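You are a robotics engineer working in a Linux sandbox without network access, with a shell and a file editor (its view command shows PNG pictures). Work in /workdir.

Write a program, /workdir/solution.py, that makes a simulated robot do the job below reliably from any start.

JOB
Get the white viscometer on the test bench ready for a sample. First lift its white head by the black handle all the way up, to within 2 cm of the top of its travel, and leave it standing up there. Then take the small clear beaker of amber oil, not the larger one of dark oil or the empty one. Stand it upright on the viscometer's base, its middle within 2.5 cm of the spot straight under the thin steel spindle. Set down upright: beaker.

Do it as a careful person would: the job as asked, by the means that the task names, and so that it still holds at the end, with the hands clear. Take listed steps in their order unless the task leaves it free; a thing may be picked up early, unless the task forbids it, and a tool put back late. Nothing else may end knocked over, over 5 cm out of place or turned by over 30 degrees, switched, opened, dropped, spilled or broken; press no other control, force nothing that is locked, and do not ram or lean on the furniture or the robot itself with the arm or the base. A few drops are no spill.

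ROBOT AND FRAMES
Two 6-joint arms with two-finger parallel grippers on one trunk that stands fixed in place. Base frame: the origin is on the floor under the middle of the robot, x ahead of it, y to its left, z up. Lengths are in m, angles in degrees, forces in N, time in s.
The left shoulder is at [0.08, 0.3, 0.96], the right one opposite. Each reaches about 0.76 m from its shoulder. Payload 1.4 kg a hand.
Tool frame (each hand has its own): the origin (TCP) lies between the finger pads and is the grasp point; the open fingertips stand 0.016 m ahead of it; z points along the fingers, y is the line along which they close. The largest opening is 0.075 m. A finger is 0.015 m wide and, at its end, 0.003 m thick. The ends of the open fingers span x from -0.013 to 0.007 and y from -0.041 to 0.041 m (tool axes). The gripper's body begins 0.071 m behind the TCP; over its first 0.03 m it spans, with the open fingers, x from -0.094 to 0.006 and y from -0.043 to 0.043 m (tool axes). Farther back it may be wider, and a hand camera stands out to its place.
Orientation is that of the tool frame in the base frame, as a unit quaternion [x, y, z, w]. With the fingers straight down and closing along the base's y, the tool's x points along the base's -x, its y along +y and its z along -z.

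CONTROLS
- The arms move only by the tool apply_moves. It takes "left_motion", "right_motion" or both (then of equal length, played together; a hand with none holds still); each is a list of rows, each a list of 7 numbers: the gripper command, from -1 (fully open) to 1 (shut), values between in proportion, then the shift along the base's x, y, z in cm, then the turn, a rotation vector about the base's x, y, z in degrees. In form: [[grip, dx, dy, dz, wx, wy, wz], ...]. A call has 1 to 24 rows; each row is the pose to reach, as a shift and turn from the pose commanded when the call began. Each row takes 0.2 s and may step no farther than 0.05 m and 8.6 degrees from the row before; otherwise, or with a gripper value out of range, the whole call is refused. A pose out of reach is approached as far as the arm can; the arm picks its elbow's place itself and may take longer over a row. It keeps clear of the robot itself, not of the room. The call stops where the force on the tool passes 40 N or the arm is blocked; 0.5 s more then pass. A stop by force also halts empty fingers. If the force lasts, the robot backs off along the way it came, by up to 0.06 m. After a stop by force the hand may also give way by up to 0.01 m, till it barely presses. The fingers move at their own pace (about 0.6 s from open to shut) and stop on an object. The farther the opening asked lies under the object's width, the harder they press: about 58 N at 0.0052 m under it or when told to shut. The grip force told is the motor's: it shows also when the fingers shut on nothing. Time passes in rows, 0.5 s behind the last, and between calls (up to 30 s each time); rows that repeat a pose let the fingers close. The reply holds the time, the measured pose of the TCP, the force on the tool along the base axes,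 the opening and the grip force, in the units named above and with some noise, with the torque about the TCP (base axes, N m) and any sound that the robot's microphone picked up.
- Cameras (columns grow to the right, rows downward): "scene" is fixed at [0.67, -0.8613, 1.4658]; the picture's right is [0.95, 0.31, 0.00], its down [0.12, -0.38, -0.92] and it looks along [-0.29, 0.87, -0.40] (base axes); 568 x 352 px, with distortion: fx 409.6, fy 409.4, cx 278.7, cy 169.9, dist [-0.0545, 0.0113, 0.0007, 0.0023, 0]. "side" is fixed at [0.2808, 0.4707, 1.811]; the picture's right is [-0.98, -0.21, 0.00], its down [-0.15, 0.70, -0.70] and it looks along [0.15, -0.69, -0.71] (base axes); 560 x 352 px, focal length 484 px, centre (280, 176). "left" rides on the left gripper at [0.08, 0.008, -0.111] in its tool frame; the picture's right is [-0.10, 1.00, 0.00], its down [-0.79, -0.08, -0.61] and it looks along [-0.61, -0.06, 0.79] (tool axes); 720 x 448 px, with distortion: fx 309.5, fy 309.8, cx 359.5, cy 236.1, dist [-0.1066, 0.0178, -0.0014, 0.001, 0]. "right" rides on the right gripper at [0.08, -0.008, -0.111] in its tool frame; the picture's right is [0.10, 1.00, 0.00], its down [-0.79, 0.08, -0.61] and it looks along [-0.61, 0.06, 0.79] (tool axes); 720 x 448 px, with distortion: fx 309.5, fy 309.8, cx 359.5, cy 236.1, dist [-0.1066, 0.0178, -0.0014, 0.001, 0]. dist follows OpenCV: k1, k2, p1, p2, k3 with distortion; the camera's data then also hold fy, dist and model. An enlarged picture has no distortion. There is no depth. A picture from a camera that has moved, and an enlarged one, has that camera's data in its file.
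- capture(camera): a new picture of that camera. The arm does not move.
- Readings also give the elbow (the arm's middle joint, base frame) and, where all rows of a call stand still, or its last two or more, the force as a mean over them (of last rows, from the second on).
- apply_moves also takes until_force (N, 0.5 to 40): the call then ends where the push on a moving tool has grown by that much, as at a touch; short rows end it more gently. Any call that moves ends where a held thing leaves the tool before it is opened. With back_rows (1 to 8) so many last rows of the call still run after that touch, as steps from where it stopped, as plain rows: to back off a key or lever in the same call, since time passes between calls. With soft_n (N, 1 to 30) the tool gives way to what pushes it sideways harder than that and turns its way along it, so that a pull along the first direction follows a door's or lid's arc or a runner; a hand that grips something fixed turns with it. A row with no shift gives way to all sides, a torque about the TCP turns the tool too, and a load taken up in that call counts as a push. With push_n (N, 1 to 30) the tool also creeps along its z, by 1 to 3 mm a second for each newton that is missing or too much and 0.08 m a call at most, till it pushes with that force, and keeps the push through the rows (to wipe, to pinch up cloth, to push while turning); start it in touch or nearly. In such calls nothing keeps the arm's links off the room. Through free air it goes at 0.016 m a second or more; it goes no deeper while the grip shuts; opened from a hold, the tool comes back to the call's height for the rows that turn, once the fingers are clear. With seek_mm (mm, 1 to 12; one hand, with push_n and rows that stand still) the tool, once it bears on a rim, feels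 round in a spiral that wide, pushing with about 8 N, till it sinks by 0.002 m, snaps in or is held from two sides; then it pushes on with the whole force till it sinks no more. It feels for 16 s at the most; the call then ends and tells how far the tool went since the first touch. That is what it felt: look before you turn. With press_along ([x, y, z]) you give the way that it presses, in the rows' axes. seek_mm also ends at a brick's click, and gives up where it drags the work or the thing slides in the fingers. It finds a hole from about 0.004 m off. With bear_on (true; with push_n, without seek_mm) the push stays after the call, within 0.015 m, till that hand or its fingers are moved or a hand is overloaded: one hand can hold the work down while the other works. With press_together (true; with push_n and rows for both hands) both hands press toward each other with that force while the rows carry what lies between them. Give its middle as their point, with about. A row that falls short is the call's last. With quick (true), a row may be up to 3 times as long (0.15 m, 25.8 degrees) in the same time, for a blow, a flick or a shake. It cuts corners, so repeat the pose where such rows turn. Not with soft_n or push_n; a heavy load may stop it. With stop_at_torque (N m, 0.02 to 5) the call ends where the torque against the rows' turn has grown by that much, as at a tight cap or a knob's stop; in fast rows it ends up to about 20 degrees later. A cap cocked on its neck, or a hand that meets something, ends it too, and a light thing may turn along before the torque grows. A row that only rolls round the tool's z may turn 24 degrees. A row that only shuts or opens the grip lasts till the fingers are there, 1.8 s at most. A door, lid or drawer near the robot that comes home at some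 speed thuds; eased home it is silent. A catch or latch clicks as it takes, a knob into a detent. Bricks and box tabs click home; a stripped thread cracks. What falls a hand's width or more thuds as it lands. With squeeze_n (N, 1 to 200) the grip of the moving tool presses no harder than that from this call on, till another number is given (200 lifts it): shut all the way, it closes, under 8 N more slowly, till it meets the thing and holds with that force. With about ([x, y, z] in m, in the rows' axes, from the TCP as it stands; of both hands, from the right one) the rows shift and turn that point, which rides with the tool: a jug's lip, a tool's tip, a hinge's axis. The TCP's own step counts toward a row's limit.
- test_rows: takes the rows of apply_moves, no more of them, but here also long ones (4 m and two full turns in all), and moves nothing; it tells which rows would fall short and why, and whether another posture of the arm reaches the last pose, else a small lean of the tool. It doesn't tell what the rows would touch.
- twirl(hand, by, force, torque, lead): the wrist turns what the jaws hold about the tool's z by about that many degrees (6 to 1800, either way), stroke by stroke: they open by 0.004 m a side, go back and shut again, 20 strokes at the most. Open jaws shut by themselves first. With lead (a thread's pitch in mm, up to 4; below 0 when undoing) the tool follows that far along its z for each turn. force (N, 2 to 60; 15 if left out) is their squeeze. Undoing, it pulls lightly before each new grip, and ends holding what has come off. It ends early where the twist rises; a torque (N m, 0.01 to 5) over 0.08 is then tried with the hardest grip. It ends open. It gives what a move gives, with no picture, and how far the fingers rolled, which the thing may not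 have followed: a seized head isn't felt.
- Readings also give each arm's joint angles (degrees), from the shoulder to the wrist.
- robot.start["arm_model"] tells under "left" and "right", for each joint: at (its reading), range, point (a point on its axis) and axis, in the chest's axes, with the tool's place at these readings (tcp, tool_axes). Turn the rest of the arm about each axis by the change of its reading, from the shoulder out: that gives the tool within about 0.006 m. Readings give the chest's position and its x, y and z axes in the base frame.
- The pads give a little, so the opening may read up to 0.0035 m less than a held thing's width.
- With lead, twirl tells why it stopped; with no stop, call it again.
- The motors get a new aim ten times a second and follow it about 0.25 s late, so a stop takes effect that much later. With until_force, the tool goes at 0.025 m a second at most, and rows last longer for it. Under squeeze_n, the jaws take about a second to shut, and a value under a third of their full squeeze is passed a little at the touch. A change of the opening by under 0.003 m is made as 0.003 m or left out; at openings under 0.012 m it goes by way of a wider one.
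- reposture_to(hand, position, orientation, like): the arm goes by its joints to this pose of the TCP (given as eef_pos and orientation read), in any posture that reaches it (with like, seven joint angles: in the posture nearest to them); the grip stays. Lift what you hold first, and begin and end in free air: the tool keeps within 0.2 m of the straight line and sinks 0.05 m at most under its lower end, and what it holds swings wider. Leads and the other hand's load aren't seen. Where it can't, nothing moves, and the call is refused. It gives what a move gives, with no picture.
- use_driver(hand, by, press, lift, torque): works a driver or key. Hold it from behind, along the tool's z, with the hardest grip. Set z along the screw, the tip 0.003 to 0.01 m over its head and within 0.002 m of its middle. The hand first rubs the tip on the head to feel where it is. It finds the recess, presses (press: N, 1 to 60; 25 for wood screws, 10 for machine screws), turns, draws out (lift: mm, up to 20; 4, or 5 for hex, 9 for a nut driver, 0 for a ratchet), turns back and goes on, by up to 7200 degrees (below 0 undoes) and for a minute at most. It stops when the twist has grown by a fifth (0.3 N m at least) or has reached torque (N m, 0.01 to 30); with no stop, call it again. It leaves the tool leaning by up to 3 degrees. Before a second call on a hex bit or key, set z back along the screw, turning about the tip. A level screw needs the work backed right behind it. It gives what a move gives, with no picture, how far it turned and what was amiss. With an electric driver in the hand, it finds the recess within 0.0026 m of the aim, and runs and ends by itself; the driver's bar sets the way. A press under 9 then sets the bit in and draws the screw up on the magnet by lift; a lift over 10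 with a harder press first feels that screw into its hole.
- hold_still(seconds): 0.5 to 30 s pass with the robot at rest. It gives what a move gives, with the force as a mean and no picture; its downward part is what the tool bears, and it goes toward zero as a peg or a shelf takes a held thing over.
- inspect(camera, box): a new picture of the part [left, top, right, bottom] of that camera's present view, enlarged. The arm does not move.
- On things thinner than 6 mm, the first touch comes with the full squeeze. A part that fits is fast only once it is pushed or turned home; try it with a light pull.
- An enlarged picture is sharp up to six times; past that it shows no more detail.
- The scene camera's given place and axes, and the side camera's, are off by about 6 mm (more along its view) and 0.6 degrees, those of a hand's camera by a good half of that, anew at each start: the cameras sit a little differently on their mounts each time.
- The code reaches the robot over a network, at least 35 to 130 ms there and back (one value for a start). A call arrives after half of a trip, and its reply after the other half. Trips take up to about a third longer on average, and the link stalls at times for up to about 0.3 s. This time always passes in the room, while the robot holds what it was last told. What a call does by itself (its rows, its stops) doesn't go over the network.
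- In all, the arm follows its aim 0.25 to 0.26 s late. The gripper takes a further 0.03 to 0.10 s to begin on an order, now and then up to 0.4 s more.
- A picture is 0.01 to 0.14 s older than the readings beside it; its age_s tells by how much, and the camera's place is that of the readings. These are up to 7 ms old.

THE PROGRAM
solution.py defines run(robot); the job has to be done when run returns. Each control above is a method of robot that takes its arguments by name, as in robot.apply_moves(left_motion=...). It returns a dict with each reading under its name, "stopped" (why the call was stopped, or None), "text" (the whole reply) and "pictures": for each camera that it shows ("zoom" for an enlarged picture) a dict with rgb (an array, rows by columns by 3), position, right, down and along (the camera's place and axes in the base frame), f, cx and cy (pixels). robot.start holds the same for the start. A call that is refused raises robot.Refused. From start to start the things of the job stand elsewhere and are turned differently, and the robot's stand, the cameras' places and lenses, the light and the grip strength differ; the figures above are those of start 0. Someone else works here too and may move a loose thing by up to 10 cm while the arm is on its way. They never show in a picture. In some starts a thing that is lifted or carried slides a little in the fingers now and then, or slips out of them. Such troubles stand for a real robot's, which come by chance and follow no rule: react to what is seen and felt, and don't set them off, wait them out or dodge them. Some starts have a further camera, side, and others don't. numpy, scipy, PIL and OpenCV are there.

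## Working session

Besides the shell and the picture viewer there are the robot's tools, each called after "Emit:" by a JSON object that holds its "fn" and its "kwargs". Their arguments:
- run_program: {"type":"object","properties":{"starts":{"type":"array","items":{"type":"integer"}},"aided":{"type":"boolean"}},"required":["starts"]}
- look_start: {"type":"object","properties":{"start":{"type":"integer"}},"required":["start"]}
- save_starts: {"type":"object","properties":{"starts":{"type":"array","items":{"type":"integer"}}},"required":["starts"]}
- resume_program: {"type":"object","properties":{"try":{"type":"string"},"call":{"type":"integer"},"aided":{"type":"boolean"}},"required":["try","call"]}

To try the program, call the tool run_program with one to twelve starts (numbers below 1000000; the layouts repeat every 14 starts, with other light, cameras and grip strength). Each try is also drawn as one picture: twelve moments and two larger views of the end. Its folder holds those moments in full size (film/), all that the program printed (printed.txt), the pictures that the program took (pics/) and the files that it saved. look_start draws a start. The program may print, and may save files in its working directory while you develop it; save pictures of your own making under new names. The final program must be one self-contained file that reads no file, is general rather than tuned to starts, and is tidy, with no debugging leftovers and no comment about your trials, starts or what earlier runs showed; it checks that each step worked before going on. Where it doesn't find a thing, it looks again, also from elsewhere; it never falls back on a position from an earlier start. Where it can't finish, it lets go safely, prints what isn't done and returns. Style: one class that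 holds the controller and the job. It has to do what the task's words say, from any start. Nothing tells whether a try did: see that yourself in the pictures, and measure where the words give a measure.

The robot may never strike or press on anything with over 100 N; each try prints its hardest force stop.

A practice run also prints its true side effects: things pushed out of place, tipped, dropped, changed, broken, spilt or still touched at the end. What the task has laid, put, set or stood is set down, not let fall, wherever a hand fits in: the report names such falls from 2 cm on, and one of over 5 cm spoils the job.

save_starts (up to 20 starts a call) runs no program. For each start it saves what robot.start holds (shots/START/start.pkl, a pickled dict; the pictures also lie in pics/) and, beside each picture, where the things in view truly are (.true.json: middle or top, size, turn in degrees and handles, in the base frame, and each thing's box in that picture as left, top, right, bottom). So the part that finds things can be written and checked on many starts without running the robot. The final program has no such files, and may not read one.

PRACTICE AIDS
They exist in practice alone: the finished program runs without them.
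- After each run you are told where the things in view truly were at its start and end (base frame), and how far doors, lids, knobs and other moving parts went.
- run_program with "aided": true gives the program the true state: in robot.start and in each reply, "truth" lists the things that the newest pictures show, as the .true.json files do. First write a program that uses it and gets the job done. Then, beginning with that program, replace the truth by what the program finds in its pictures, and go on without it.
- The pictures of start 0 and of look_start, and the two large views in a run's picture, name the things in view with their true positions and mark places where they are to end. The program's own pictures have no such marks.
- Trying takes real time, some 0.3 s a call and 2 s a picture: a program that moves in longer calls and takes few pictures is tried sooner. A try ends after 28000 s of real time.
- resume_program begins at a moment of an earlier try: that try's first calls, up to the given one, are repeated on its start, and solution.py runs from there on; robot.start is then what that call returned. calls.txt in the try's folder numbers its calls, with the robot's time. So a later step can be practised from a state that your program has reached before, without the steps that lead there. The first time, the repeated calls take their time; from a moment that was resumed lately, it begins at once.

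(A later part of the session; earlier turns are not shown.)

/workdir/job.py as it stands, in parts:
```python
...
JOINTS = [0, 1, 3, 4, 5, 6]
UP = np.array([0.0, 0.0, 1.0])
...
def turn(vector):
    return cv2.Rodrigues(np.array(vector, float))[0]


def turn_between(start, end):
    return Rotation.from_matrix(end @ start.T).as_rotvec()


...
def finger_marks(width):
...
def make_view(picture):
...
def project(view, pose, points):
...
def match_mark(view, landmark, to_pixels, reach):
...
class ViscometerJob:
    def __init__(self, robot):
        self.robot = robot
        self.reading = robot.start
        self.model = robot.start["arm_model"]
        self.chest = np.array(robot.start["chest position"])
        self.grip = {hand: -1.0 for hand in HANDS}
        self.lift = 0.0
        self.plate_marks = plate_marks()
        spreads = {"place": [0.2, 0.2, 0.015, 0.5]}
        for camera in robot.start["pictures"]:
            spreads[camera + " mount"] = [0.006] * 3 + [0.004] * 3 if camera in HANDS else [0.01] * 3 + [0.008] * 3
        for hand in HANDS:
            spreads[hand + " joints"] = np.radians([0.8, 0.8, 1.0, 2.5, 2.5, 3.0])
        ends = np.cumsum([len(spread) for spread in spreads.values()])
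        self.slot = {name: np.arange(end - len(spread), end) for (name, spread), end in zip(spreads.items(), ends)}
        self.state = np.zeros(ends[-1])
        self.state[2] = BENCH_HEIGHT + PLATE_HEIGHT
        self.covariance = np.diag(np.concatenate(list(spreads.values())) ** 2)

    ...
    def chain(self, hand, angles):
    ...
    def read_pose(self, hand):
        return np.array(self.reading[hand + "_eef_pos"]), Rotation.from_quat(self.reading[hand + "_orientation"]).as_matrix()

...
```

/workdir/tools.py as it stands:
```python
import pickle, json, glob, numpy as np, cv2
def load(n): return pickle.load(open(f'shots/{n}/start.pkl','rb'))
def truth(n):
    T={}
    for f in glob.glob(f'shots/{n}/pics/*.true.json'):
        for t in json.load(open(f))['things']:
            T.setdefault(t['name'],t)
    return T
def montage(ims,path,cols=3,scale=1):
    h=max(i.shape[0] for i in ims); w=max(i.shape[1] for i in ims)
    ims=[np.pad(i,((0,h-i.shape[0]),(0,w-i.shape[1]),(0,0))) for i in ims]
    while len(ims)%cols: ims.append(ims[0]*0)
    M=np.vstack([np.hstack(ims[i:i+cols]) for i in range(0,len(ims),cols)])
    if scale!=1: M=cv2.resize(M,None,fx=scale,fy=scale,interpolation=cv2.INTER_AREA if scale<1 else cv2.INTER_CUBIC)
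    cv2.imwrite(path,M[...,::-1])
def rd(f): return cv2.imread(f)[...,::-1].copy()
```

Emit:
{"fn": "resume_program", "kwargs": {"try": "004_start3", "call": 20}}

```text
start 3: the program ran to its end; ended at 42 s after 5 calls; force stops 0; side effects: visco head is still touched; picture: runs/005_start3/film.png
truly, at the start (base frame, m): viscometer head middle [0.723, 0.05, 1.05], slid to 0.105 (shut 0.0, open 0.105); fresh oil beaker middle [0.474, 0.14, 0.905], turned -41.0 degrees; viscometer pad top [0.69, 0.05, 0.876], turned 90.0 degrees; particle counter door middle [0.591, -0.328, 1.004], turned to 0.0 degrees (shut 0.0, open 110.0); empty beaker middle [0.553, -0.13, 0.905], turned -90.0 degrees; pressure switch middle [0.515, -0.188, 0.668], turned 149.0 degrees; pressure switch middle [0.516, -0.124, 0.668], turned 167.0 degrees; aluminium test block middle [0.503, -0.504, 0.676], turned -93.0 degrees; switches drawer middle [0.63, -0.155, 0.682], slid to 0.0 (shut 0.0, open 0.384); stirring rod middle [0.5, -0.65, 0.864], turned -90.0 degrees; viscometer spindle middle [0.69, 0.05, 0.919], turned to 0.0 degrees (shut 0.0, open 360.0); viscometer button middle [0.66, -0.015, 0.884], slid to -0.0 (shut 0.0, open 0.005); sipper probe middle [0.69, -0.325, 1.17], slid to 0.0 (shut 0.0, open 0.155); bench scale middle [0.79, 0.45, 0.869], turned -90.0 degrees; gauge blocks drawer middle [0.63, -0.605, 0.682], slid to 0.0 (shut 0.0, open 0.384)
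truly, at the end (base frame, m): viscometer head middle [0.723, 0.05, 1.142], slid to 0.0126 (shut 0.0, open 0.105); fresh oil beaker middle [0.474, 0.14, 0.905], turned -41.0 degrees; viscometer pad top [0.69, 0.05, 0.876], turned 90.0 degrees; viscometer spindle middle [0.69, 0.05, 1.011], turned to 0.0 degrees (shut 0.0, open 360.0); viscometer button middle [0.66, -0.015, 0.884], slid to -0.0 (shut 0.0, open 0.005); empty beaker middle [0.553, -0.13, 0.905], turned -90.0 degrees; particle counter door middle [0.591, -0.328, 1.004], turned to 0.0 degrees (shut 0.0, open 110.0); used oil beaker middle [0.833, -0.15, 0.915], turned -90.0 degrees; sipper probe middle [0.69, -0.325, 1.17], slid to 0.0 (shut 0.0, open 0.155); measuring cylinder middle [0.93, 0.25, 0.945], turned -90.0 degrees; bench scale tare button middle [0.704, 0.395, 0.879], slid to -0.0 (shut 0.0, open 0.002)
truly, parts that move: viscometer head slides from 0 (shut) to 105 (open) mm: 105 at the start, 12.6 to 105 on the way, 12.6 at the end; particle counter door turns from 0 (shut) to 110 (open) degrees: 0 at the start, 0 to 0 on the way, 0 at the end; switches drawer slides from 0 (shut) to 384 (open) mm: 0 at the start, 0 to 0 on the way, 0 at the end; viscometer spindle turns from 0 (shut) to 360 (open) degrees: 0 at the start, 0 to 0 on the way, 0 at the end; viscometer button slides from 0 (shut) to 5 (open) mm: -0 at the start, -0 to -0 on the way, -0 at the end; sipper probe slides from 0 (shut) to 155 (open) mm: 0 at the start, 0 to 0 on the way, 0 at the end; gauge blocks drawer slides from 0 (shut) to 384 (open) mm: 0 at the start, 0 to 0 on the way, 0 at the end; bench scale tare button slides from 0 (shut) to 2 (open) mm: -0 at the start, -0 to -0 on the way, -0 at the end
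start 24.1 [0.6215, 0.0464, 1.0564] el -4.1 [-2.0, 0.4, -0.3] 0.009 None []
push 28.7 [0.6224, 0.0449, 1.0588] el -14.9 [0.1, 1.0, -10.0] 0.0092 None []
push 33.7 [0.6222, 0.044, 1.0898] el -23.8 [0.9, 0.7, -2.0] 0.0099 stopped in row 20 (left hand): the arm was blocked (hand on something outside); the commanded pose is now the measured one ['stops so far: 1', 'stopped in row 20 (left hand): the arm was blocked (hand on something outside); the commanded pose is now the measured one']
push 38.3 [0.6215, 0.0441, 1.0953] el -34.5 [-6.2, 2.5, -14.7] 0.0105 None ['stops so far: 1']
push 40.8 [0.6216, 0.0442, 1.1479] el -36.6 [-6.1, 2.1, -13.0] 0.0105 None ['left hand out of reach, approached as far as the arm can: row 10 (row 10: the arm is stretched; short by 0.0 m and 0.0 degrees)', 'stops so far: 1']
push 41.6 [0.6215, 0.0443, 1.1483] el -36.6 [0.1, 0.4, -9.7] 0.0105 None ['left hand out of reach, approached as far as the arm can: row 1 (row 1: the arm is stretched; short by 0.0 m and 0.0 degrees)', 'stops so far: 1']
```

```bash
cd /workdir; cat > t3.py <<'E'
from job import *
from tools import *
L=pickle.load(open('runs/004_start3/log.pkl','rb'))
class R: start=L[0][2]
J=ViscometerJob(R);h='left'
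def ik(p,A,q):
    for _ in range(50):
        at,f,Jc=J.chain(h,q);q=q+np.linalg.solve(Jc.T@Jc+1e-5*np.eye(6),Jc.T@np.r_[turn_between(f,A),p-at])
    return q
J.reading=L[20][2];p0,A0=J.read_pose(h)
tot=0
for i in range(21,28):
    J.reading=r=L[i][2];tot+=L[i][1]['left_motion'][-1][3]/100
    q=np.radians(r['left_joint angles'])[JOINTS];qc=ik(p0+tot*UP,A0,q);Jc=J.chain(h,q)[2]
    W=np.r_[r['left_wrist_torque'],r['left_force']];tau=-Jc.T@W
    print(i,round(tot,3),'lag',np.degrees(qc-q).round(1),'tau',tau.round(2),'k',(tau/(qc-q))[1:4].round(0),r['left_wrist_torque'],'lever',Jc[5,1:4].round(2))
E
python t3.py
```

```text
21 0.02 lag [ 0.1 -1.2 -0.8 -0.1  0.1 -0.8] tau [ 0.2  -2.13 -2.85 -0.96  0.1  -0.03] k [101. 197. 526.] [-0.41, -0.38, -0.08] lever [-0.6  -0.47 -0.24]
22 0.04 lag [ 0.1 -2.1 -1.5 -1.3  0.3 -1.6] tau [ 0.08 -3.5  -2.84 -1.13  0.15 -0.2 ] k [ 95. 109.  49.] [-0.65, -0.37, -0.16] lever [-0.6  -0.47 -0.24]
23 0.06 lag [ 0.1 -2.9 -2.  -2.9  0.6 -2.5] tau [-0.26 -5.02 -4.13 -1.68  0.36 -0.34] k [ 98. 117.  33.] [-0.98, -0.42, -0.23] lever [-0.6  -0.48 -0.24]
24 0.08 lag [ 0.2 -3.8 -2.6 -4.4  1.1 -3.2] tau [ 0.07 -5.61 -4.45 -1.78  0.28 -0.51] k [85. 97. 23.] [-1.2, -0.41, -0.16] lever [-0.6  -0.48 -0.24]
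25 0.1 lag [ 0.3 -4.4 -3.3 -6.   1.5 -3.8] tau [-0.   -6.74 -5.47 -2.22  0.48 -0.58] k [88. 94. 21.] [-1.43, -0.39, -0.28] lever [-0.6  -0.48 -0.23]
26 0.11 lag [ 0.3 -4.6 -3.6 -6.7  1.5 -4. ] tau [-0.62 -7.03 -6.06 -2.39  0.74 -0.63] k [87. 97. 20.] [-1.64, -0.56, -0.3] lever [-0.6  -0.48 -0.23]
27 0.12 lag [ 0.4 -5.  -3.9 -7.8  2.1 -5.1] tau [ 0.11 -0.94 -0.32 -0.04  0.05 -0.17] k [11.  5.  0.] [-0.27, -0.05, -0.07] lever [-0.6  -0.48 -0.23]
```

```bash
cd /workdir; cat > solution.py <<'E'
import numpy as np
from scipy.spatial.transform import Rotation
def run(robot):
    def st(r,t):
        z=Rotation.from_quat(r['left_orientation']).as_matrix()[:,2]
        print(t,r['time'],r['left_eef_pos'],'el %.1f'%np.degrees(np.arcsin(z[2])),r['left_force'],r['left_wrist_torque'],r['left_gripper_width'],r['left_joint angles'],[l for l in r['text'].split('\n') if not l.startswith(('left_','right','time','chest','left joints'))])
    st(robot.start,'start')
    az=np.radians(-22);ax=np.array([np.sin(az),-np.cos(az),0])
    rows=[]
    for i in range(1,19):
        d=.24*i/18;rows.append([1,0,0,d*100,*map(float,ax*min(d/.13,1)*20)])
    rows+=[rows[-1]]*2
    for i in range(1,5): rows.append([1,0,0,(.24-.135*i/4)*100,*map(float,ax*20*(1-i/4))])
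    r=robot.apply_moves(left_motion=rows);st(r,'lift')
E
```

```text
(no output)
```

Emit:
{"fn": "resume_program", "kwargs": {"try": "004_start3", "call": 20}}

```text
start 3: the program ran to its end; ended at 27 s after 1 calls; force stops 1, the hardest at 40 N; side effects: visco head is still touched; picture: runs/006_start3/film.png
truly, at the start (base frame, m): viscometer head middle [0.723, 0.05, 1.05], slid to 0.105 (shut 0.0, open 0.105); fresh oil beaker middle [0.474, 0.14, 0.905], turned -41.0 degrees; viscometer pad top [0.69, 0.05, 0.876], turned 90.0 degrees; particle counter door middle [0.591, -0.328, 1.004], turned to 0.0 degrees (shut 0.0, open 110.0); empty beaker middle [0.553, -0.13, 0.905], turned -90.0 degrees; pressure switch middle [0.515, -0.188, 0.668], turned 149.0 degrees; pressure switch middle [0.516, -0.124, 0.668], turned 167.0 degrees; aluminium test block middle [0.503, -0.504, 0.676], turned -93.0 degrees; switches drawer middle [0.63, -0.155, 0.682], slid to 0.0 (shut 0.0, open 0.384); stirring rod middle [0.5, -0.65, 0.864], turned -90.0 degrees; viscometer spindle middle [0.69, 0.05, 0.919], turned to 0.0 degrees (shut 0.0, open 360.0); viscometer button middle [0.66, -0.015, 0.884], slid to -0.0 (shut 0.0, open 0.005); sipper probe middle [0.69, -0.325, 1.17], slid to 0.0 (shut 0.0, open 0.155); bench scale middle [0.79, 0.45, 0.869], turned -90.0 degrees; gauge blocks drawer middle [0.63, -0.605, 0.682], slid to 0.0 (shut 0.0, open 0.384)
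truly, at the end (base frame, m): viscometer head middle [0.723, 0.05, 1.05], slid to 0.105 (shut 0.0, open 0.105); fresh oil beaker middle [0.474, 0.14, 0.905], turned -41.0 degrees; viscometer pad top [0.69, 0.05, 0.876], turned 90.0 degrees; viscometer spindle middle [0.69, 0.05, 0.919], turned to 0.0 degrees (shut 0.0, open 360.0); viscometer button middle [0.66, -0.015, 0.884], slid to -0.0 (shut 0.0, open 0.005); empty beaker middle [0.553, -0.13, 0.905], turned -90.0 degrees; used oil beaker middle [0.833, -0.15, 0.915], turned -90.0 degrees; particle counter door middle [0.591, -0.328, 1.004], turned to 0.0 degrees (shut 0.0, open 110.0); measuring cylinder middle [0.93, 0.25, 0.945], turned -90.0 degrees; bench scale tare button middle [0.704, 0.395, 0.879], slid to -0.0 (shut 0.0, open 0.002); sipper probe middle [0.69, -0.325, 1.17], slid to 0.0 (shut 0.0, open 0.155); switches drawer middle [0.63, -0.155, 0.682], slid to 0.0 (shut 0.0, open 0.384)
truly, parts that move: viscometer head slides from 0 (shut) to 105 (open) mm: 105 at the start, 105 to 105 on the way, 105 at the end; particle counter door turns from 0 (shut) to 110 (open) degrees: 0 at the start, 0 to 0 on the way, 0 at the end; switches drawer slides from 0 (shut) to 384 (open) mm: 0 at the start, 0 to 0 on the way, 0 at the end; viscometer spindle turns from 0 (shut) to 360 (open) degrees: 0 at the start, 0 to 0 on the way, 0 at the end; viscometer button slides from 0 (shut) to 5 (open) mm: -0 at the start, -0 to -0 on the way, -0 at the end; sipper probe slides from 0 (shut) to 155 (open) mm: 0 at the start, 0 to 0 on the way, 0 at the end; gauge blocks drawer slides from 0 (shut) to 384 (open) mm: 0 at the start, 0 to 0 on the way, 0 at the end; bench scale tare button slides from 0 (shut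) to 2 (open) mm: -0 at the start, -0 to -0 on the way, -0 at the end
start 24.1 [0.6215, 0.0464, 1.0564] el -4.1 [-2.0, 0.4, -0.3] [-0.18, -0.23, 0.06] 0.009 [22.6, 29.1, 0.0, 102.5, -37.5, 98.5, 91.4] []
lift 27.1 [0.6217, 0.0445, 1.0566] el -9.9 [3.7, -1.2, 1.3] [0.0, 0.34, 0.15] 0.009 [22.2, 27.7, 0.0, 98.7, -26.5, 96.7, 93.5] ['stops so far: 1, the hardest at 40 N', 'stopped in row 13 (left hand): the force on the tool passed its limit at 40 N (the readings are from after the stop); the commanded pose is now the measured one']
```

```bash
cd /workdir; ls runs/006_start3/film runs/005_start3/film; python -c "
from tools import *
fs=sorted(glob.glob('runs/006_start3/film/*'))[-6:]+sorted(glob.glob('runs/005_start3/film/*'))[-6:]
ims=[rd(f) for f in fs];print(ims[0].shape,fs)
H,W=ims[0].shape[:2]
montage([i[int(.3*H):int(.9*H),int(.2*W):int(.85*W)] for i in ims],'pics/m.png',3,1.2)
"
```

```text
runs/005_start3/film:
00_0s.png
01_7s.png
02_7s.png
03_15s.png
04_20s.png
05_20s.png
06_29s.png
07_29s.png
08_34s.png
09_41s.png
10_41s.png
11_42s.png

runs/006_start3/film:
00_22s.png
01_22s.png
02_22s.png
03_27s.png
04_27s.png
05_27s.png
06_27s.png
07_27s.png
08_27s.png
09_27s.png
10_27s.png
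11_27s.png
(400, 640, 3) ['runs/006_start3/film/06_27s.png', 'runs/006_start3/film/07_27s.png', 'runs/006_start3/film/08_27s.png', 'runs/006_start3/film/09_27s.png', 'runs/006_start3/film/10_27s.png', 'runs/006_start3/film/11_27s.png', 'runs/005_start3/film/06_29s.png', 'runs/005_start3/film/07_29s.png', 'runs/005_start3/film/08_34s.png', 'runs/005_start3/film/09_41s.png', 'runs/005_start3/film/10_41s.png', 'runs/005_start3/film/11_42s.png']
```

View /workdir/pics/m.png

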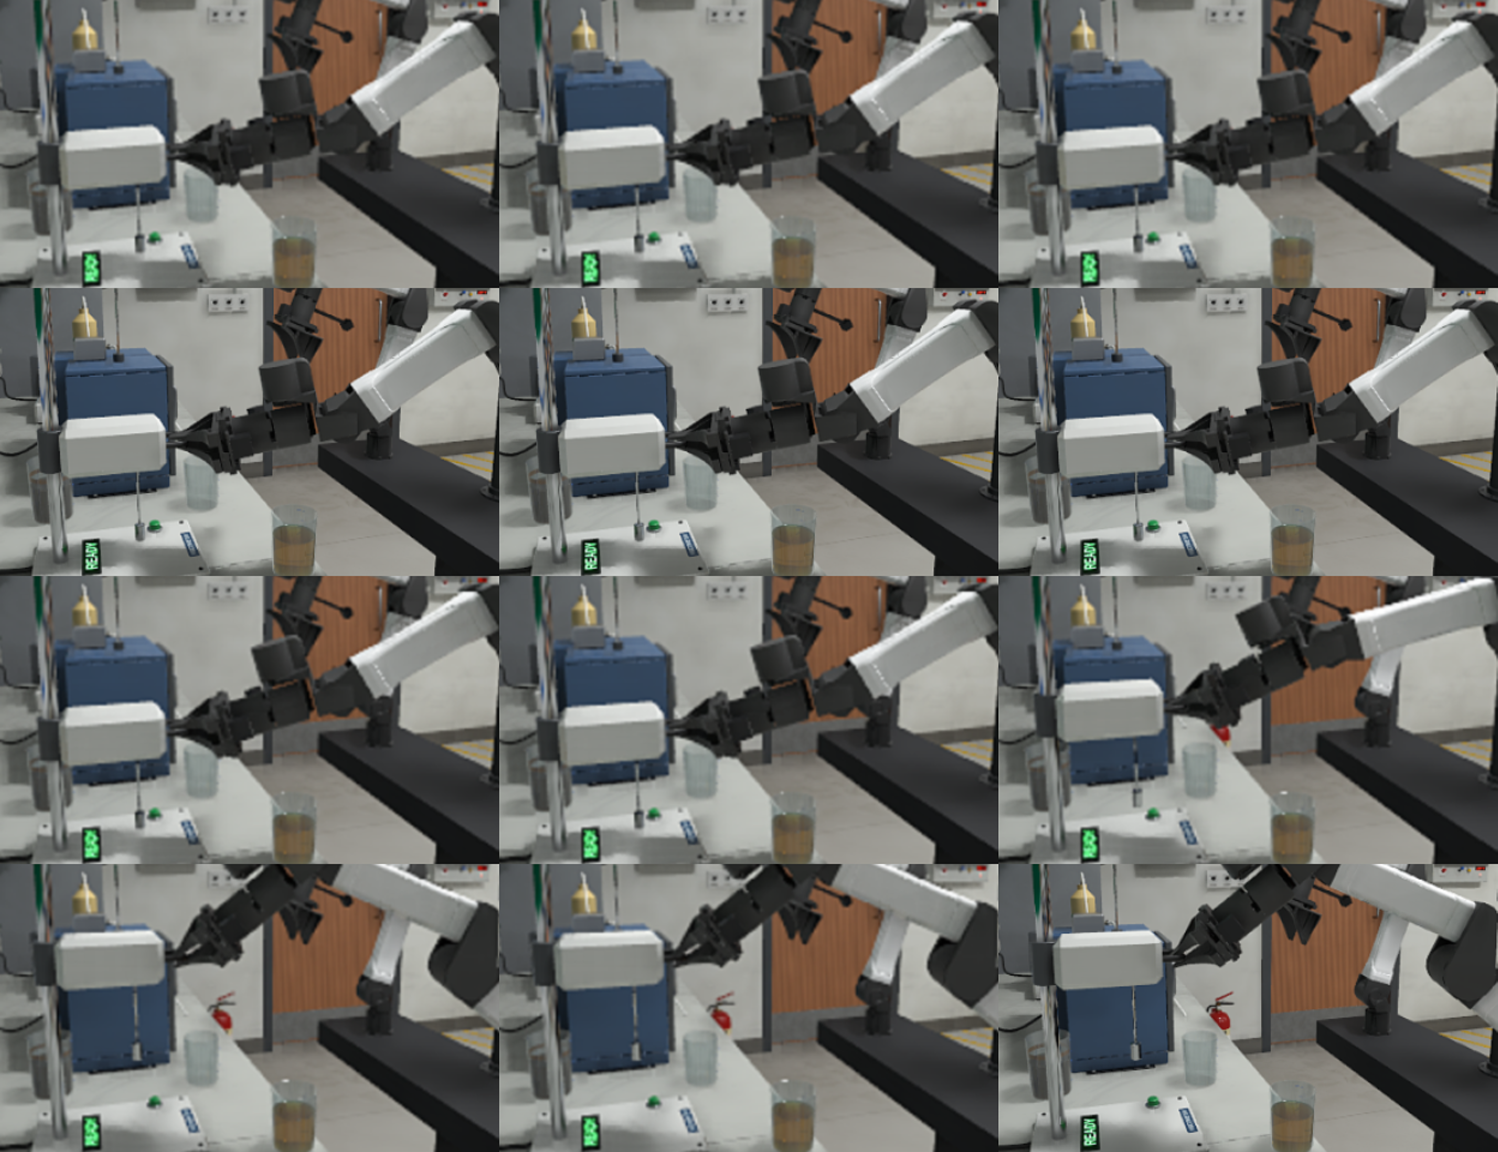

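```bash
cd /workdir; cat > solution.py <<'E'
import numpy as np
from scipy.spatial.transform import Rotation
def run(robot):
    def st(r,t):
        z=Rotation.from_quat(r['left_orientation']).as_matrix()[:,2]
        print(t,r['left_eef_pos'],'el %.1f'%np.degrees(np.arcsin(z[2])),r['left_force'],r['left_wrist_torque'],r['left_gripper_width'],r['left_joint angles'],(r['stopped'] or '')[:70], 'reach' in r['text'])
    az=np.radians(-22);ax=np.array([np.sin(az),-np.cos(az),0])
    for k in range(1,13):
        w=3 if k<=5 else 0
        r=robot.apply_moves(left_motion=[[1,0,0,i*.5,*map(float,ax*w*i/4)] for i in range(1,5)]);st(r,'lift %.2f'%(.02*k))
        if r['stopped']:break
E
```

```text
(no output)
```

Emit:
{"fn": "resume_program", "kwargs": {"try": "004_start3", "call": 20}}

```text
start 3: the program ran to its end; ended at 35 s after 8 calls; force stops 0; side effects: visco head is still touched; picture: runs/007_start3/film.png
truly, at the start (base frame, m): viscometer head middle [0.723, 0.05, 1.05], slid to 0.105 (shut 0.0, open 0.105); fresh oil beaker middle [0.474, 0.14, 0.905], turned -41.0 degrees; viscometer pad top [0.69, 0.05, 0.876], turned 90.0 degrees; particle counter door middle [0.591, -0.328, 1.004], turned to 0.0 degrees (shut 0.0, open 110.0); empty beaker middle [0.553, -0.13, 0.905], turned -90.0 degrees; pressure switch middle [0.515, -0.188, 0.668], turned 149.0 degrees; pressure switch middle [0.516, -0.124, 0.668], turned 167.0 degrees; aluminium test block middle [0.503, -0.504, 0.676], turned -93.0 degrees; switches drawer middle [0.63, -0.155, 0.682], slid to 0.0 (shut 0.0, open 0.384); stirring rod middle [0.5, -0.65, 0.864], turned -90.0 degrees; viscometer spindle middle [0.69, 0.05, 0.919], turned to 0.0 degrees (shut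 0.0, open 360.0); viscometer button middle [0.66, -0.015, 0.884], slid to -0.0 (shut 0.0, open 0.005); sipper probe middle [0.69, -0.325, 1.17], slid to 0.0 (shut 0.0, open 0.155); bench scale middle [0.79, 0.45, 0.869], turned -90.0 degrees; gauge blocks drawer middle [0.63, -0.605, 0.682], slid to 0.0 (shut 0.0, open 0.384)
truly, at the end (base frame, m): viscometer head middle [0.723, 0.05, 1.05], slid to 0.1049 (shut 0.0, open 0.105); fresh oil beaker middle [0.474, 0.14, 0.905], turned -41.0 degrees; viscometer pad top [0.69, 0.05, 0.876], turned 90.0 degrees; viscometer spindle middle [0.69, 0.05, 0.919], turned to 0.0 degrees (shut 0.0, open 360.0); viscometer button middle [0.66, -0.015, 0.884], slid to -0.0 (shut 0.0, open 0.005); empty beaker middle [0.553, -0.13, 0.905], turned -90.0 degrees; used oil beaker middle [0.833, -0.15, 0.915], turned -90.0 degrees; particle counter door middle [0.591, -0.328, 1.004], turned to 0.0 degrees (shut 0.0, open 110.0); measuring cylinder middle [0.93, 0.25, 0.945], turned -90.0 degrees; bench scale tare button middle [0.704, 0.395, 0.879], slid to -0.0 (shut 0.0, open 0.002); sipper probe middle [0.69, -0.325, 1.17], slid to 0.0 (shut 0.0, open 0.155); switches drawer middle [0.63, -0.155, 0.682], slid to 0.0 (shut 0.0, open 0.384)
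truly, parts that move: viscometer head slides from 0 (shut) to 105 (open) mm: 105 at the start, 104.9 to 105 on the way, 104.9 at the end; particle counter door turns from 0 (shut) to 110 (open) degrees: 0 at the start, 0 to 0 on the way, 0 at the end; switches drawer slides from 0 (shut) to 384 (open) mm: 0 at the start, 0 to 0 on the way, 0 at the end; viscometer spindle turns from 0 (shut) to 360 (open) degrees: 0 at the start, 0 to 0 on the way, 0 at the end; viscometer button slides from 0 (shut) to 5 (open) mm: -0 at the start, -0 to -0 on the way, -0 at the end; sipper probe slides from 0 (shut) to 155 (open) mm: 0 at the start, 0 to 0 on the way, 0 at the end; gauge blocks drawer slides from 0 (shut) to 384 (open) mm: 0 at the start, 0 to 0 on the way, 0 at the end; bench scale tare button slides from 0 (shut) to 2 (open) mm: -0 at the start, -0 to -0 on the way, -0 at the end
lift 0.02 [0.6213, 0.0459, 1.0576] el -4.0 [-2.2, 0.7, -4.4] [-0.29, -0.24, 0.11] 0.009 [22.6, 29.0, 0.0, 102.4, -37.5, 98.6, 91.5]  False
lift 0.04 [0.6217, 0.0465, 1.0582] el -3.9 [-2.9, 1.0, -2.7] [-0.25, -0.17, 0.1] 0.009 [22.6, 29.0, 0.0, 102.4, -37.5, 98.6, 91.5]  False
lift 0.06 [0.6218, 0.0464, 1.0586] el -3.9 [-6.1, 2.0, -5.0] [-0.41, -0.18, 0.13] 0.009 [22.5, 29.0, 0.0, 102.3, -37.4, 98.5, 91.4]  False
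lift 0.08 [0.6217, 0.0458, 1.0591] el -3.9 [-9.2, 4.0, -4.1] [-0.39, 0.0, 0.06] 0.009 [22.6, 28.9, 0.0, 102.2, -37.2, 98.5, 91.4]  False
lift 0.10 [0.6224, 0.0462, 1.0601] el -4.3 [-18.9, 7.7, -8.9] [-0.45, -0.13, 0.26] 0.009 [22.4, 28.8, 0.0, 101.8, -36.2, 98.2, 91.5]  False
lift 0.12 [0.6228, 0.0454, 1.0604] el -7.7 [-16.2, 7.1, -10.5] [-0.79, -0.25, 0.34] 0.0092 [22.4, 28.0, 0.0, 99.6, -29.8, 97.6, 92.5]  False
lift 0.14 [0.6231, 0.0446, 1.0609] el -11.1 [-22.6, 9.9, -13.7] [-1.13, -0.27, 0.18] 0.0092 [22.3, 27.4, 0.0, 97.0, -23.2, 97.3, 93.6]  False
lift 0.16 [0.6221, 0.044, 1.0558] el -15.8 [-0.4, -1.2, -1.9] [-0.04, 0.13, 0.17] 0.0092 [22.2, 27.2, 0.0, 94.1, -15.4, 96.5, 95.2] stopped in row 4 (left hand): the arm was blocked (hand on something o False
```

```bash
cd /workdir; cat > t4.py <<'E'
from job import *
from tools import *
import re,ast
L=pickle.load(open('runs/004_start3/log.pkl','rb'))
class R: start=L[0][2]
J=ViscometerJob(R);h='left'
def ik(p,A,q):
    for _ in range(50):
        at,f,Jc=J.chain(h,q);q=q+np.linalg.solve(Jc.T@Jc+1e-5*np.eye(6),Jc.T@np.r_[turn_between(f,A),p-at])
    return q
J.reading=L[20][2];p0,A0=J.read_pose(h)
az=np.radians(-22);ax=np.array([np.sin(az),-np.cos(az),0])
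for k,l in enumerate(open('runs/007_start3/printed.txt')):
    v=[ast.literal_eval(x) for x in re.findall(r'\[[^\]]*\]',l)]
    if len(v)<4: continue
    q=np.radians(v[3])[JOINTS];qc=ik(p0+.02*(k+1)*UP,turn(ax*np.radians(3*min(k+1,5)))@A0,q);Jc=J.chain(h,q)[2]
    tau=-Jc.T@np.r_[v[2],v[1]]
    print(k,'lag',np.degrees(qc-q).round(1),'tau',tau.round(2))
E
python t4.py
```

```text
0 lag [-0.  -0.7 -0.5 -1.5 -0.2 -0.1] tau [-0.06 -2.06 -2.03 -0.78 -0.03 -0.03]
1 lag [-0.  -1.4 -1.3 -3.1 -0.2 -0.2] tau [-0.07 -1.06 -1.42 -0.45 -0.   -0.08]
2 lag [ 0.1 -1.9 -2.2 -4.7 -0.1 -0.1] tau [-0.29 -2.03 -2.86 -1.    0.09 -0.12]
3 lag [-0.  -2.1 -3.4 -6.2 -0.1 -0.1] tau [-0.03 -1.3  -3.09 -1.01  0.12 -0.17]
4 lag [ 0.2 -2.1 -4.6 -8.5  0.2 -0.2] tau [-0.19 -2.98 -6.57 -2.24  0.17  0.03]
5 lag [  0.2  -2.7  -5.2 -10.8   0.8  -1.2] tau [ 0.2  -3.98 -6.79 -2.57  0.03 -0.18]
6 lag [  0.3  -3.1  -5.7 -13.2   1.1  -2.3] tau [-0.01 -5.03 -9.15 -3.72  0.39 -0.25]
7 lag [  0.4  -3.7  -6.4 -16.7   1.9  -3.9] tau [-0.61 -1.25 -1.   -0.55  0.06 -0.03]
```

```bash
cd /workdir; python - <<'E'
from tools import *
L=pickle.load(open('runs/004_start3/log.pkl','rb'))
s=L[0][2]
open('model3.py','w').write('MODEL='+repr(s['arm_model'])+'\n')
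E
cat > exp2.py <<'E'
def run(robot):
    class R: start=dict(robot.start,arm_model=MODEL,pictures={})
    J=ViscometerJob(R);J.robot=robot;h='left';J.grip[h]=1.
    def st(r,t):
        z=Rotation.from_quat(r['left_orientation']).as_matrix()[:,2]
        print(t,r['time'],r['left_eef_pos'],'el %.1f'%np.degrees(np.arcsin(z[2])),r['left_force'],r['left_wrist_torque'],r['left_gripper_width'],r['left_joint angles'],(r['stopped'] or '')[:70], 'reach' in r['text'])
    def ik(p,A,q):
        for _ in range(20):
            at,f,Jc=J.chain(h,q);q=q+np.linalg.solve(Jc.T@Jc+1e-5*np.eye(6),Jc.T@np.r_[turn_between(f,A),p-at])
        return q,Jc
    K=np.array([80,80,80,12,10,10.])
    q=np.radians(J.reading['left_joint angles'])[JOINTS];p0,A0,_=J.chain(h,q)
    cur=(p0,A0)
    def go(seq):
        nonlocal cur
        rows=[]
        for z,F in seq:
            qq,Jc=ik(p0+z*UP,A0,q);p,A,_=J.chain(h,qq+Jc[5]*F/K)
            rows.append([1,*map(float,(p-cur[0])*100),*map(float,np.degrees(turn_between(cur[1],A)))])
        cur=(p,A)
        J.reading=robot.apply_moves(left_motion=rows);st(J.reading,str(seq[-1])+str((p-p0).round(3)))
        return not J.reading['stopped']
    F0=0
    for F in (4,8,11,13,15,17):
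        if not go([(0,f) for f in np.linspace(F0,F,4)[1:]]): return
        F0=F
    for z in (.02,.04,.06,.08,.10,.12):
        if not go([(zz,F) for zz in np.linspace(z-.02,z,4)[1:]]): return
E
cat job.py model3.py exp2.py > solution.py
```

```text
(no output)
```

Emit:
{"fn": "resume_program", "kwargs": {"try": "004_start3", "call": 20}}

```text
start 3: the program ran to its end; ended at 27 s after 2 calls; force stops 0; side effects: visco head is still touched; picture: runs/008_start3/film.png
truly, at the start (base frame, m): viscometer head middle [0.723, 0.05, 1.05], slid to 0.105 (shut 0.0, open 0.105); fresh oil beaker middle [0.474, 0.14, 0.905], turned -41.0 degrees; viscometer pad top [0.69, 0.05, 0.876], turned 90.0 degrees; particle counter door middle [0.591, -0.328, 1.004], turned to 0.0 degrees (shut 0.0, open 110.0); empty beaker middle [0.553, -0.13, 0.905], turned -90.0 degrees; pressure switch middle [0.515, -0.188, 0.668], turned 149.0 degrees; pressure switch middle [0.516, -0.124, 0.668], turned 167.0 degrees; aluminium test block middle [0.503, -0.504, 0.676], turned -93.0 degrees; switches drawer middle [0.63, -0.155, 0.682], slid to 0.0 (shut 0.0, open 0.384); stirring rod middle [0.5, -0.65, 0.864], turned -90.0 degrees; viscometer spindle middle [0.69, 0.05, 0.919], turned to 0.0 degrees (shut 0.0, open 360.0); viscometer button middle [0.66, -0.015, 0.884], slid to -0.0 (shut 0.0, open 0.005); sipper probe middle [0.69, -0.325, 1.17], slid to 0.0 (shut 0.0, open 0.155); bench scale middle [0.79, 0.45, 0.869], turned -90.0 degrees; gauge blocks drawer middle [0.63, -0.605, 0.682], slid to 0.0 (shut 0.0, open 0.384)
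truly, at the end (base frame, m): viscometer head middle [0.723, 0.05, 1.05], slid to 0.105 (shut 0.0, open 0.105); fresh oil beaker middle [0.474, 0.14, 0.905], turned -41.0 degrees; viscometer pad top [0.69, 0.05, 0.876], turned 90.0 degrees; viscometer spindle middle [0.69, 0.05, 0.919], turned to 0.0 degrees (shut 0.0, open 360.0); viscometer button middle [0.66, -0.015, 0.884], slid to -0.0 (shut 0.0, open 0.005); empty beaker middle [0.553, -0.13, 0.905], turned -90.0 degrees; used oil beaker middle [0.833, -0.15, 0.915], turned -90.0 degrees; particle counter door middle [0.591, -0.328, 1.004], turned to 0.0 degrees (shut 0.0, open 110.0); measuring cylinder middle [0.93, 0.25, 0.945], turned -90.0 degrees; bench scale tare button middle [0.704, 0.395, 0.879], slid to -0.0 (shut 0.0, open 0.002); sipper probe middle [0.69, -0.325, 1.17], slid to 0.0 (shut 0.0, open 0.155); switches drawer middle [0.63, -0.155, 0.682], slid to 0.0 (shut 0.0, open 0.384)
truly, parts that move: viscometer head slides from 0 (shut) to 105 (open) mm: 105 at the start, 105 to 105 on the way, 105 at the end; particle counter door turns from 0 (shut) to 110 (open) degrees: 0 at the start, 0 to 0 on the way, 0 at the end; switches drawer slides from 0 (shut) to 384 (open) mm: 0 at the start, 0 to 0 on the way, 0 at the end; viscometer spindle turns from 0 (shut) to 360 (open) degrees: 0 at the start, 0 to 0 on the way, 0 at the end; viscometer button slides from 0 (shut) to 5 (open) mm: -0 at the start, -0 to -0 on the way, -0 at the end; sipper probe slides from 0 (shut) to 155 (open) mm: 0 at the start, 0 to 0 on the way, 0 at the end; gauge blocks drawer slides from 0 (shut) to 384 (open) mm: 0 at the start, 0 to 0 on the way, 0 at the end; bench scale tare button slides from 0 (shut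) to 2 (open) mm: -0 at the start, -0 to -0 on the way, -0 at the end
(0, np.float64(4.0))[-0.001  0.     0.049] 25.3 [0.6215, 0.0465, 1.0591] el -3.8 [1.9, -0.5, -4.5] [-0.08, -0.17, 0.1] 0.009 [22.5, 28.9, 0.0, 102.4, -37.6, 98.5, 91.6]  False
(0, np.float64(8.0))[-0.007  0.003  0.099] 27.2 [0.6208, 0.0452, 1.0574] el -4.0 [1.6, -0.1, -2.3] [-0.23, -0.19, 0.13] 0.0088 [22.7, 29.0, 0.0, 102.5, -37.4, 98.5, 91.6] stopped in row 3 (left hand): the arm was blocked (hand on something o False
```

```bash
cd /workdir; python - <<'E'
s=open('exp2.py').read()
s=s[:s.index('    F0=0')]+'''    F=17
    go([(0,F*i/6) for i in range(1,7)]+[(.125*i/11,F) for i in range(1,12)]+[(.125,F)]+[(.125-.022*i/6,F*(1-i/6)) for i in range(1,7)])
'''
open('exp2.py','w').write(s)
E
cat job.py model3.py exp2.py > solution.py
```

```text
(no output)
```

Emit:
{"fn": "resume_program", "kwargs": {"try": "004_start3", "call": 20}}

```text
start 3: the program ran to its end; ended at 30 s after 1 calls; force stops 0; side effects: visco head is still touched; picture: runs/009_start3/film.png
truly, at the start (base frame, m): viscometer head middle [0.723, 0.05, 1.05], slid to 0.105 (shut 0.0, open 0.105); fresh oil beaker middle [0.474, 0.14, 0.905], turned -41.0 degrees; viscometer pad top [0.69, 0.05, 0.876], turned 90.0 degrees; particle counter door middle [0.591, -0.328, 1.004], turned to 0.0 degrees (shut 0.0, open 110.0); empty beaker middle [0.553, -0.13, 0.905], turned -90.0 degrees; pressure switch middle [0.515, -0.188, 0.668], turned 149.0 degrees; pressure switch middle [0.516, -0.124, 0.668], turned 167.0 degrees; aluminium test block middle [0.503, -0.504, 0.676], turned -93.0 degrees; switches drawer middle [0.63, -0.155, 0.682], slid to 0.0 (shut 0.0, open 0.384); stirring rod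 middle [0.5, -0.65, 0.864], turned -90.0 degrees; viscometer spindle middle [0.69, 0.05, 0.919], turned to 0.0 degrees (shut 0.0, open 360.0); viscometer button middle [0.66, -0.015, 0.884], slid to -0.0 (shut 0.0, open 0.005); sipper probe middle [0.69, -0.325, 1.17], slid to 0.0 (shut 0.0, open 0.155); bench scale middle [0.79, 0.45, 0.869], turned -90.0 degrees; gauge blocks drawer middle [0.63, -0.605, 0.682], slid to 0.0 (shut 0.0, open 0.384)
truly, at the end (base frame, m): viscometer head middle [0.723, 0.05, 1.155], slid to 0.0 (shut 0.0, open 0.105); fresh oil beaker middle [0.474, 0.14, 0.905], turned -41.0 degrees; viscometer pad top [0.69, 0.05, 0.876], turned 90.0 degrees; viscometer spindle middle [0.69, 0.05, 1.024], turned to 0.0 degrees (shut 0.0, open 360.0); viscometer button middle [0.66, -0.015, 0.884], slid to -0.0 (shut 0.0, open 0.005); empty beaker middle [0.553, -0.13, 0.905], turned -90.0 degrees; particle counter door middle [0.591, -0.328, 1.004], turned to 0.0 degrees (shut 0.0, open 110.0); sipper probe middle [0.69, -0.325, 1.17], slid to 0.0 (shut 0.0, open 0.155); used oil beaker middle [0.833, -0.15, 0.915], turned -90.0 degrees; measuring cylinder middle [0.93, 0.25, 0.945], turned -90.0 degrees
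truly, parts that move: viscometer head slides from 0 (shut) to 105 (open) mm: 105 at the start, 0 to 105 on the way, 0 at the end; particle counter door turns from 0 (shut) to 110 (open) degrees: 0 at the start, 0 to 0 on the way, 0 at the end; switches drawer slides from 0 (shut) to 384 (open) mm: 0 at the start, 0 to 0 on the way, 0 at the end; viscometer spindle turns from 0 (shut) to 360 (open) degrees: 0 at the start, 0 to 0 on the way, 0 at the end; viscometer button slides from 0 (shut) to 5 (open) mm: -0 at the start, -0 to -0 on the way, -0 at the end; sipper probe slides from 0 (shut) to 155 (open) mm: 0 at the start, 0 to 0 on the way, 0 at the end; gauge blocks drawer slides from 0 (shut) to 384 (open) mm: 0 at the start, 0 to 0 on the way, 0 at the end; bench scale tare button slides from 0 (shut) to 2 (open) mm: -0 at the start, -0 to -0 on the way, -0 at the end
(0.103, 0.0)[-0.     0.     0.103] 29.6 [0.6218, 0.047, 1.1615] el -4.7 [0.9, 0.1, 3.6] [0.03, 0.38, 0.06] 0.0088 [22.4, 22.4, 0.0, 86.8, -14.5, 98.3, 92.1]  False
```

```bash
cd /workdir; cat > t5.py <<'E'
from job import *
from tools import *
L=pickle.load(open('runs/004_start3/log.pkl','rb'))
ims=[L[i][2]['pictures']['left']['rgb'] for i in(40,42,44,47,50,57,60,77)]
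montage(ims,'pics/m.png',2)
E
python t5.py
```

```text
(no output)
```

View /workdir/pics/m.png

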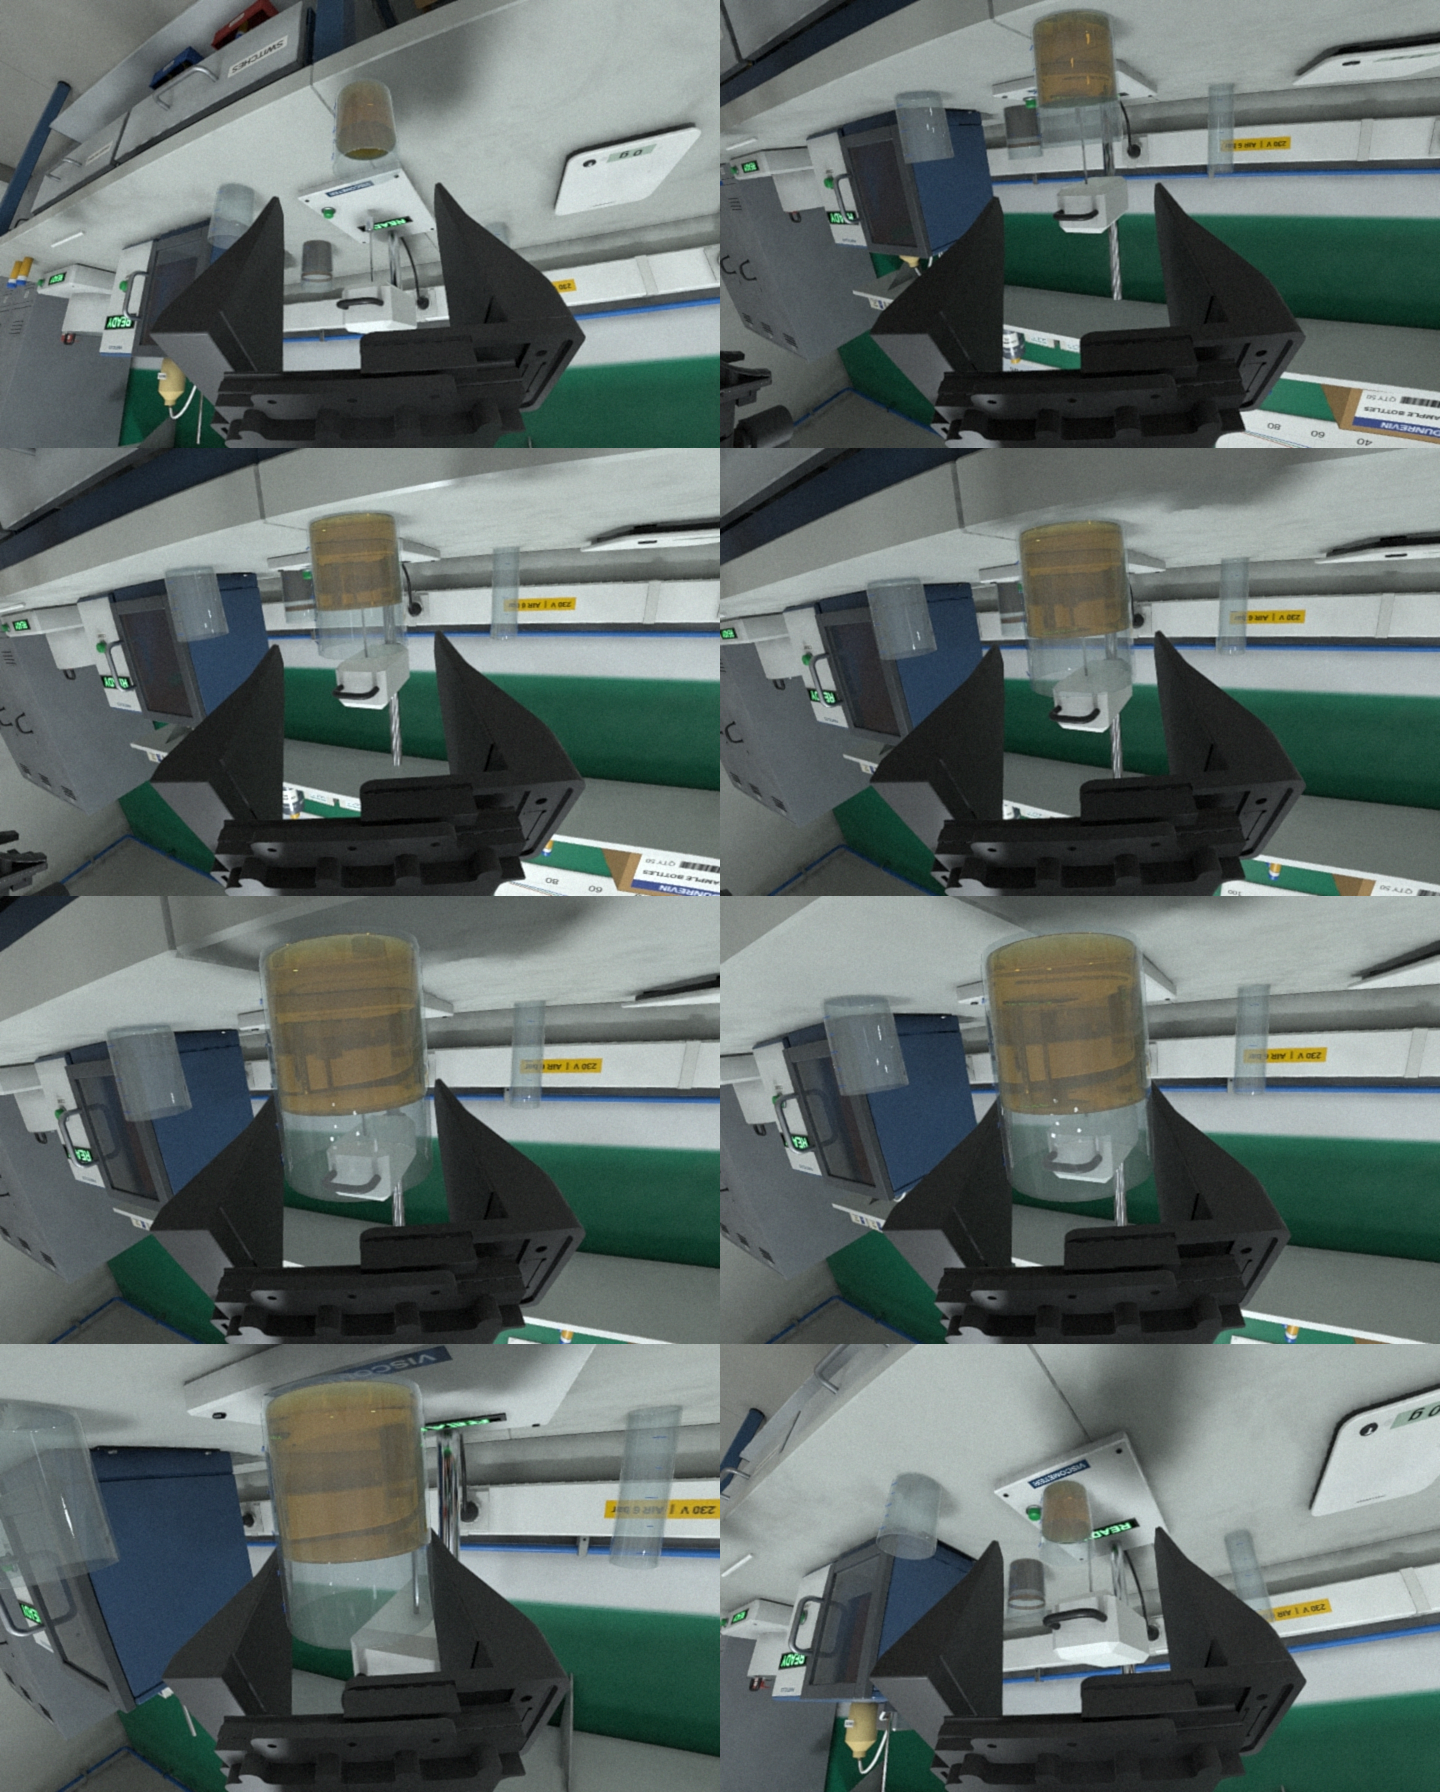

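```bash
cd /workdir; cat > t6.py <<'E'
from job import *
from tools import *
L=pickle.load(open('runs/004_start3/log.pkl','rb'))
ims=[]
for i,h in((77,'left'),(6,'right')):
    v=make_view(L[i][2]['pictures'][h]);k=i
    while h+'_eef_pos' not in L[k][2]:k-=1
    r=L[k][2];p=np.array(r[h+'_eef_pos']);A=Rotation.from_quat(r[h+'_orientation']).as_matrix()
    for m in finger_marks(r[h+'_gripper_width']):
        tp=lambda P:project(v,(v.position,v.axes),P@A.T+p)
        a=tp(m.anchor);print(a,match_mark(v,m,tp,24),match_mark(v,m,tp,4))
        o=(a-[30,20]).astype(int);im=cv2.resize(L[i][2]['pictures'][h]['rgb'][o[1]:o[1]+70,o[0]:o[0]+60],None,fx=6,fy=6,interpolation=cv2.INTER_CUBIC)
        for P,c in((m.parts[0],(255,0,0)),(m.surround,(0,255,0))):
            cv2.polylines(im,[cv2.convexHull(((tp(P)-o+.5)*6).astype(np.int32))],True,c)
        ims.append(im)
montage(ims,'pics/m.png',4)
E
python t6.py
```

```text
[439.20073776 199.01514202] [435.94496612 194.88374193] None
[280.8456914  212.27472978] [278.10536529 206.10214109] None
[437.98831073 212.46266787] [434.7924679  212.58328282] [434.7924679  212.58328282]
[279.63573921 199.20449216] [278.3019057  200.71819813] [278.3019057  200.71819813]
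```

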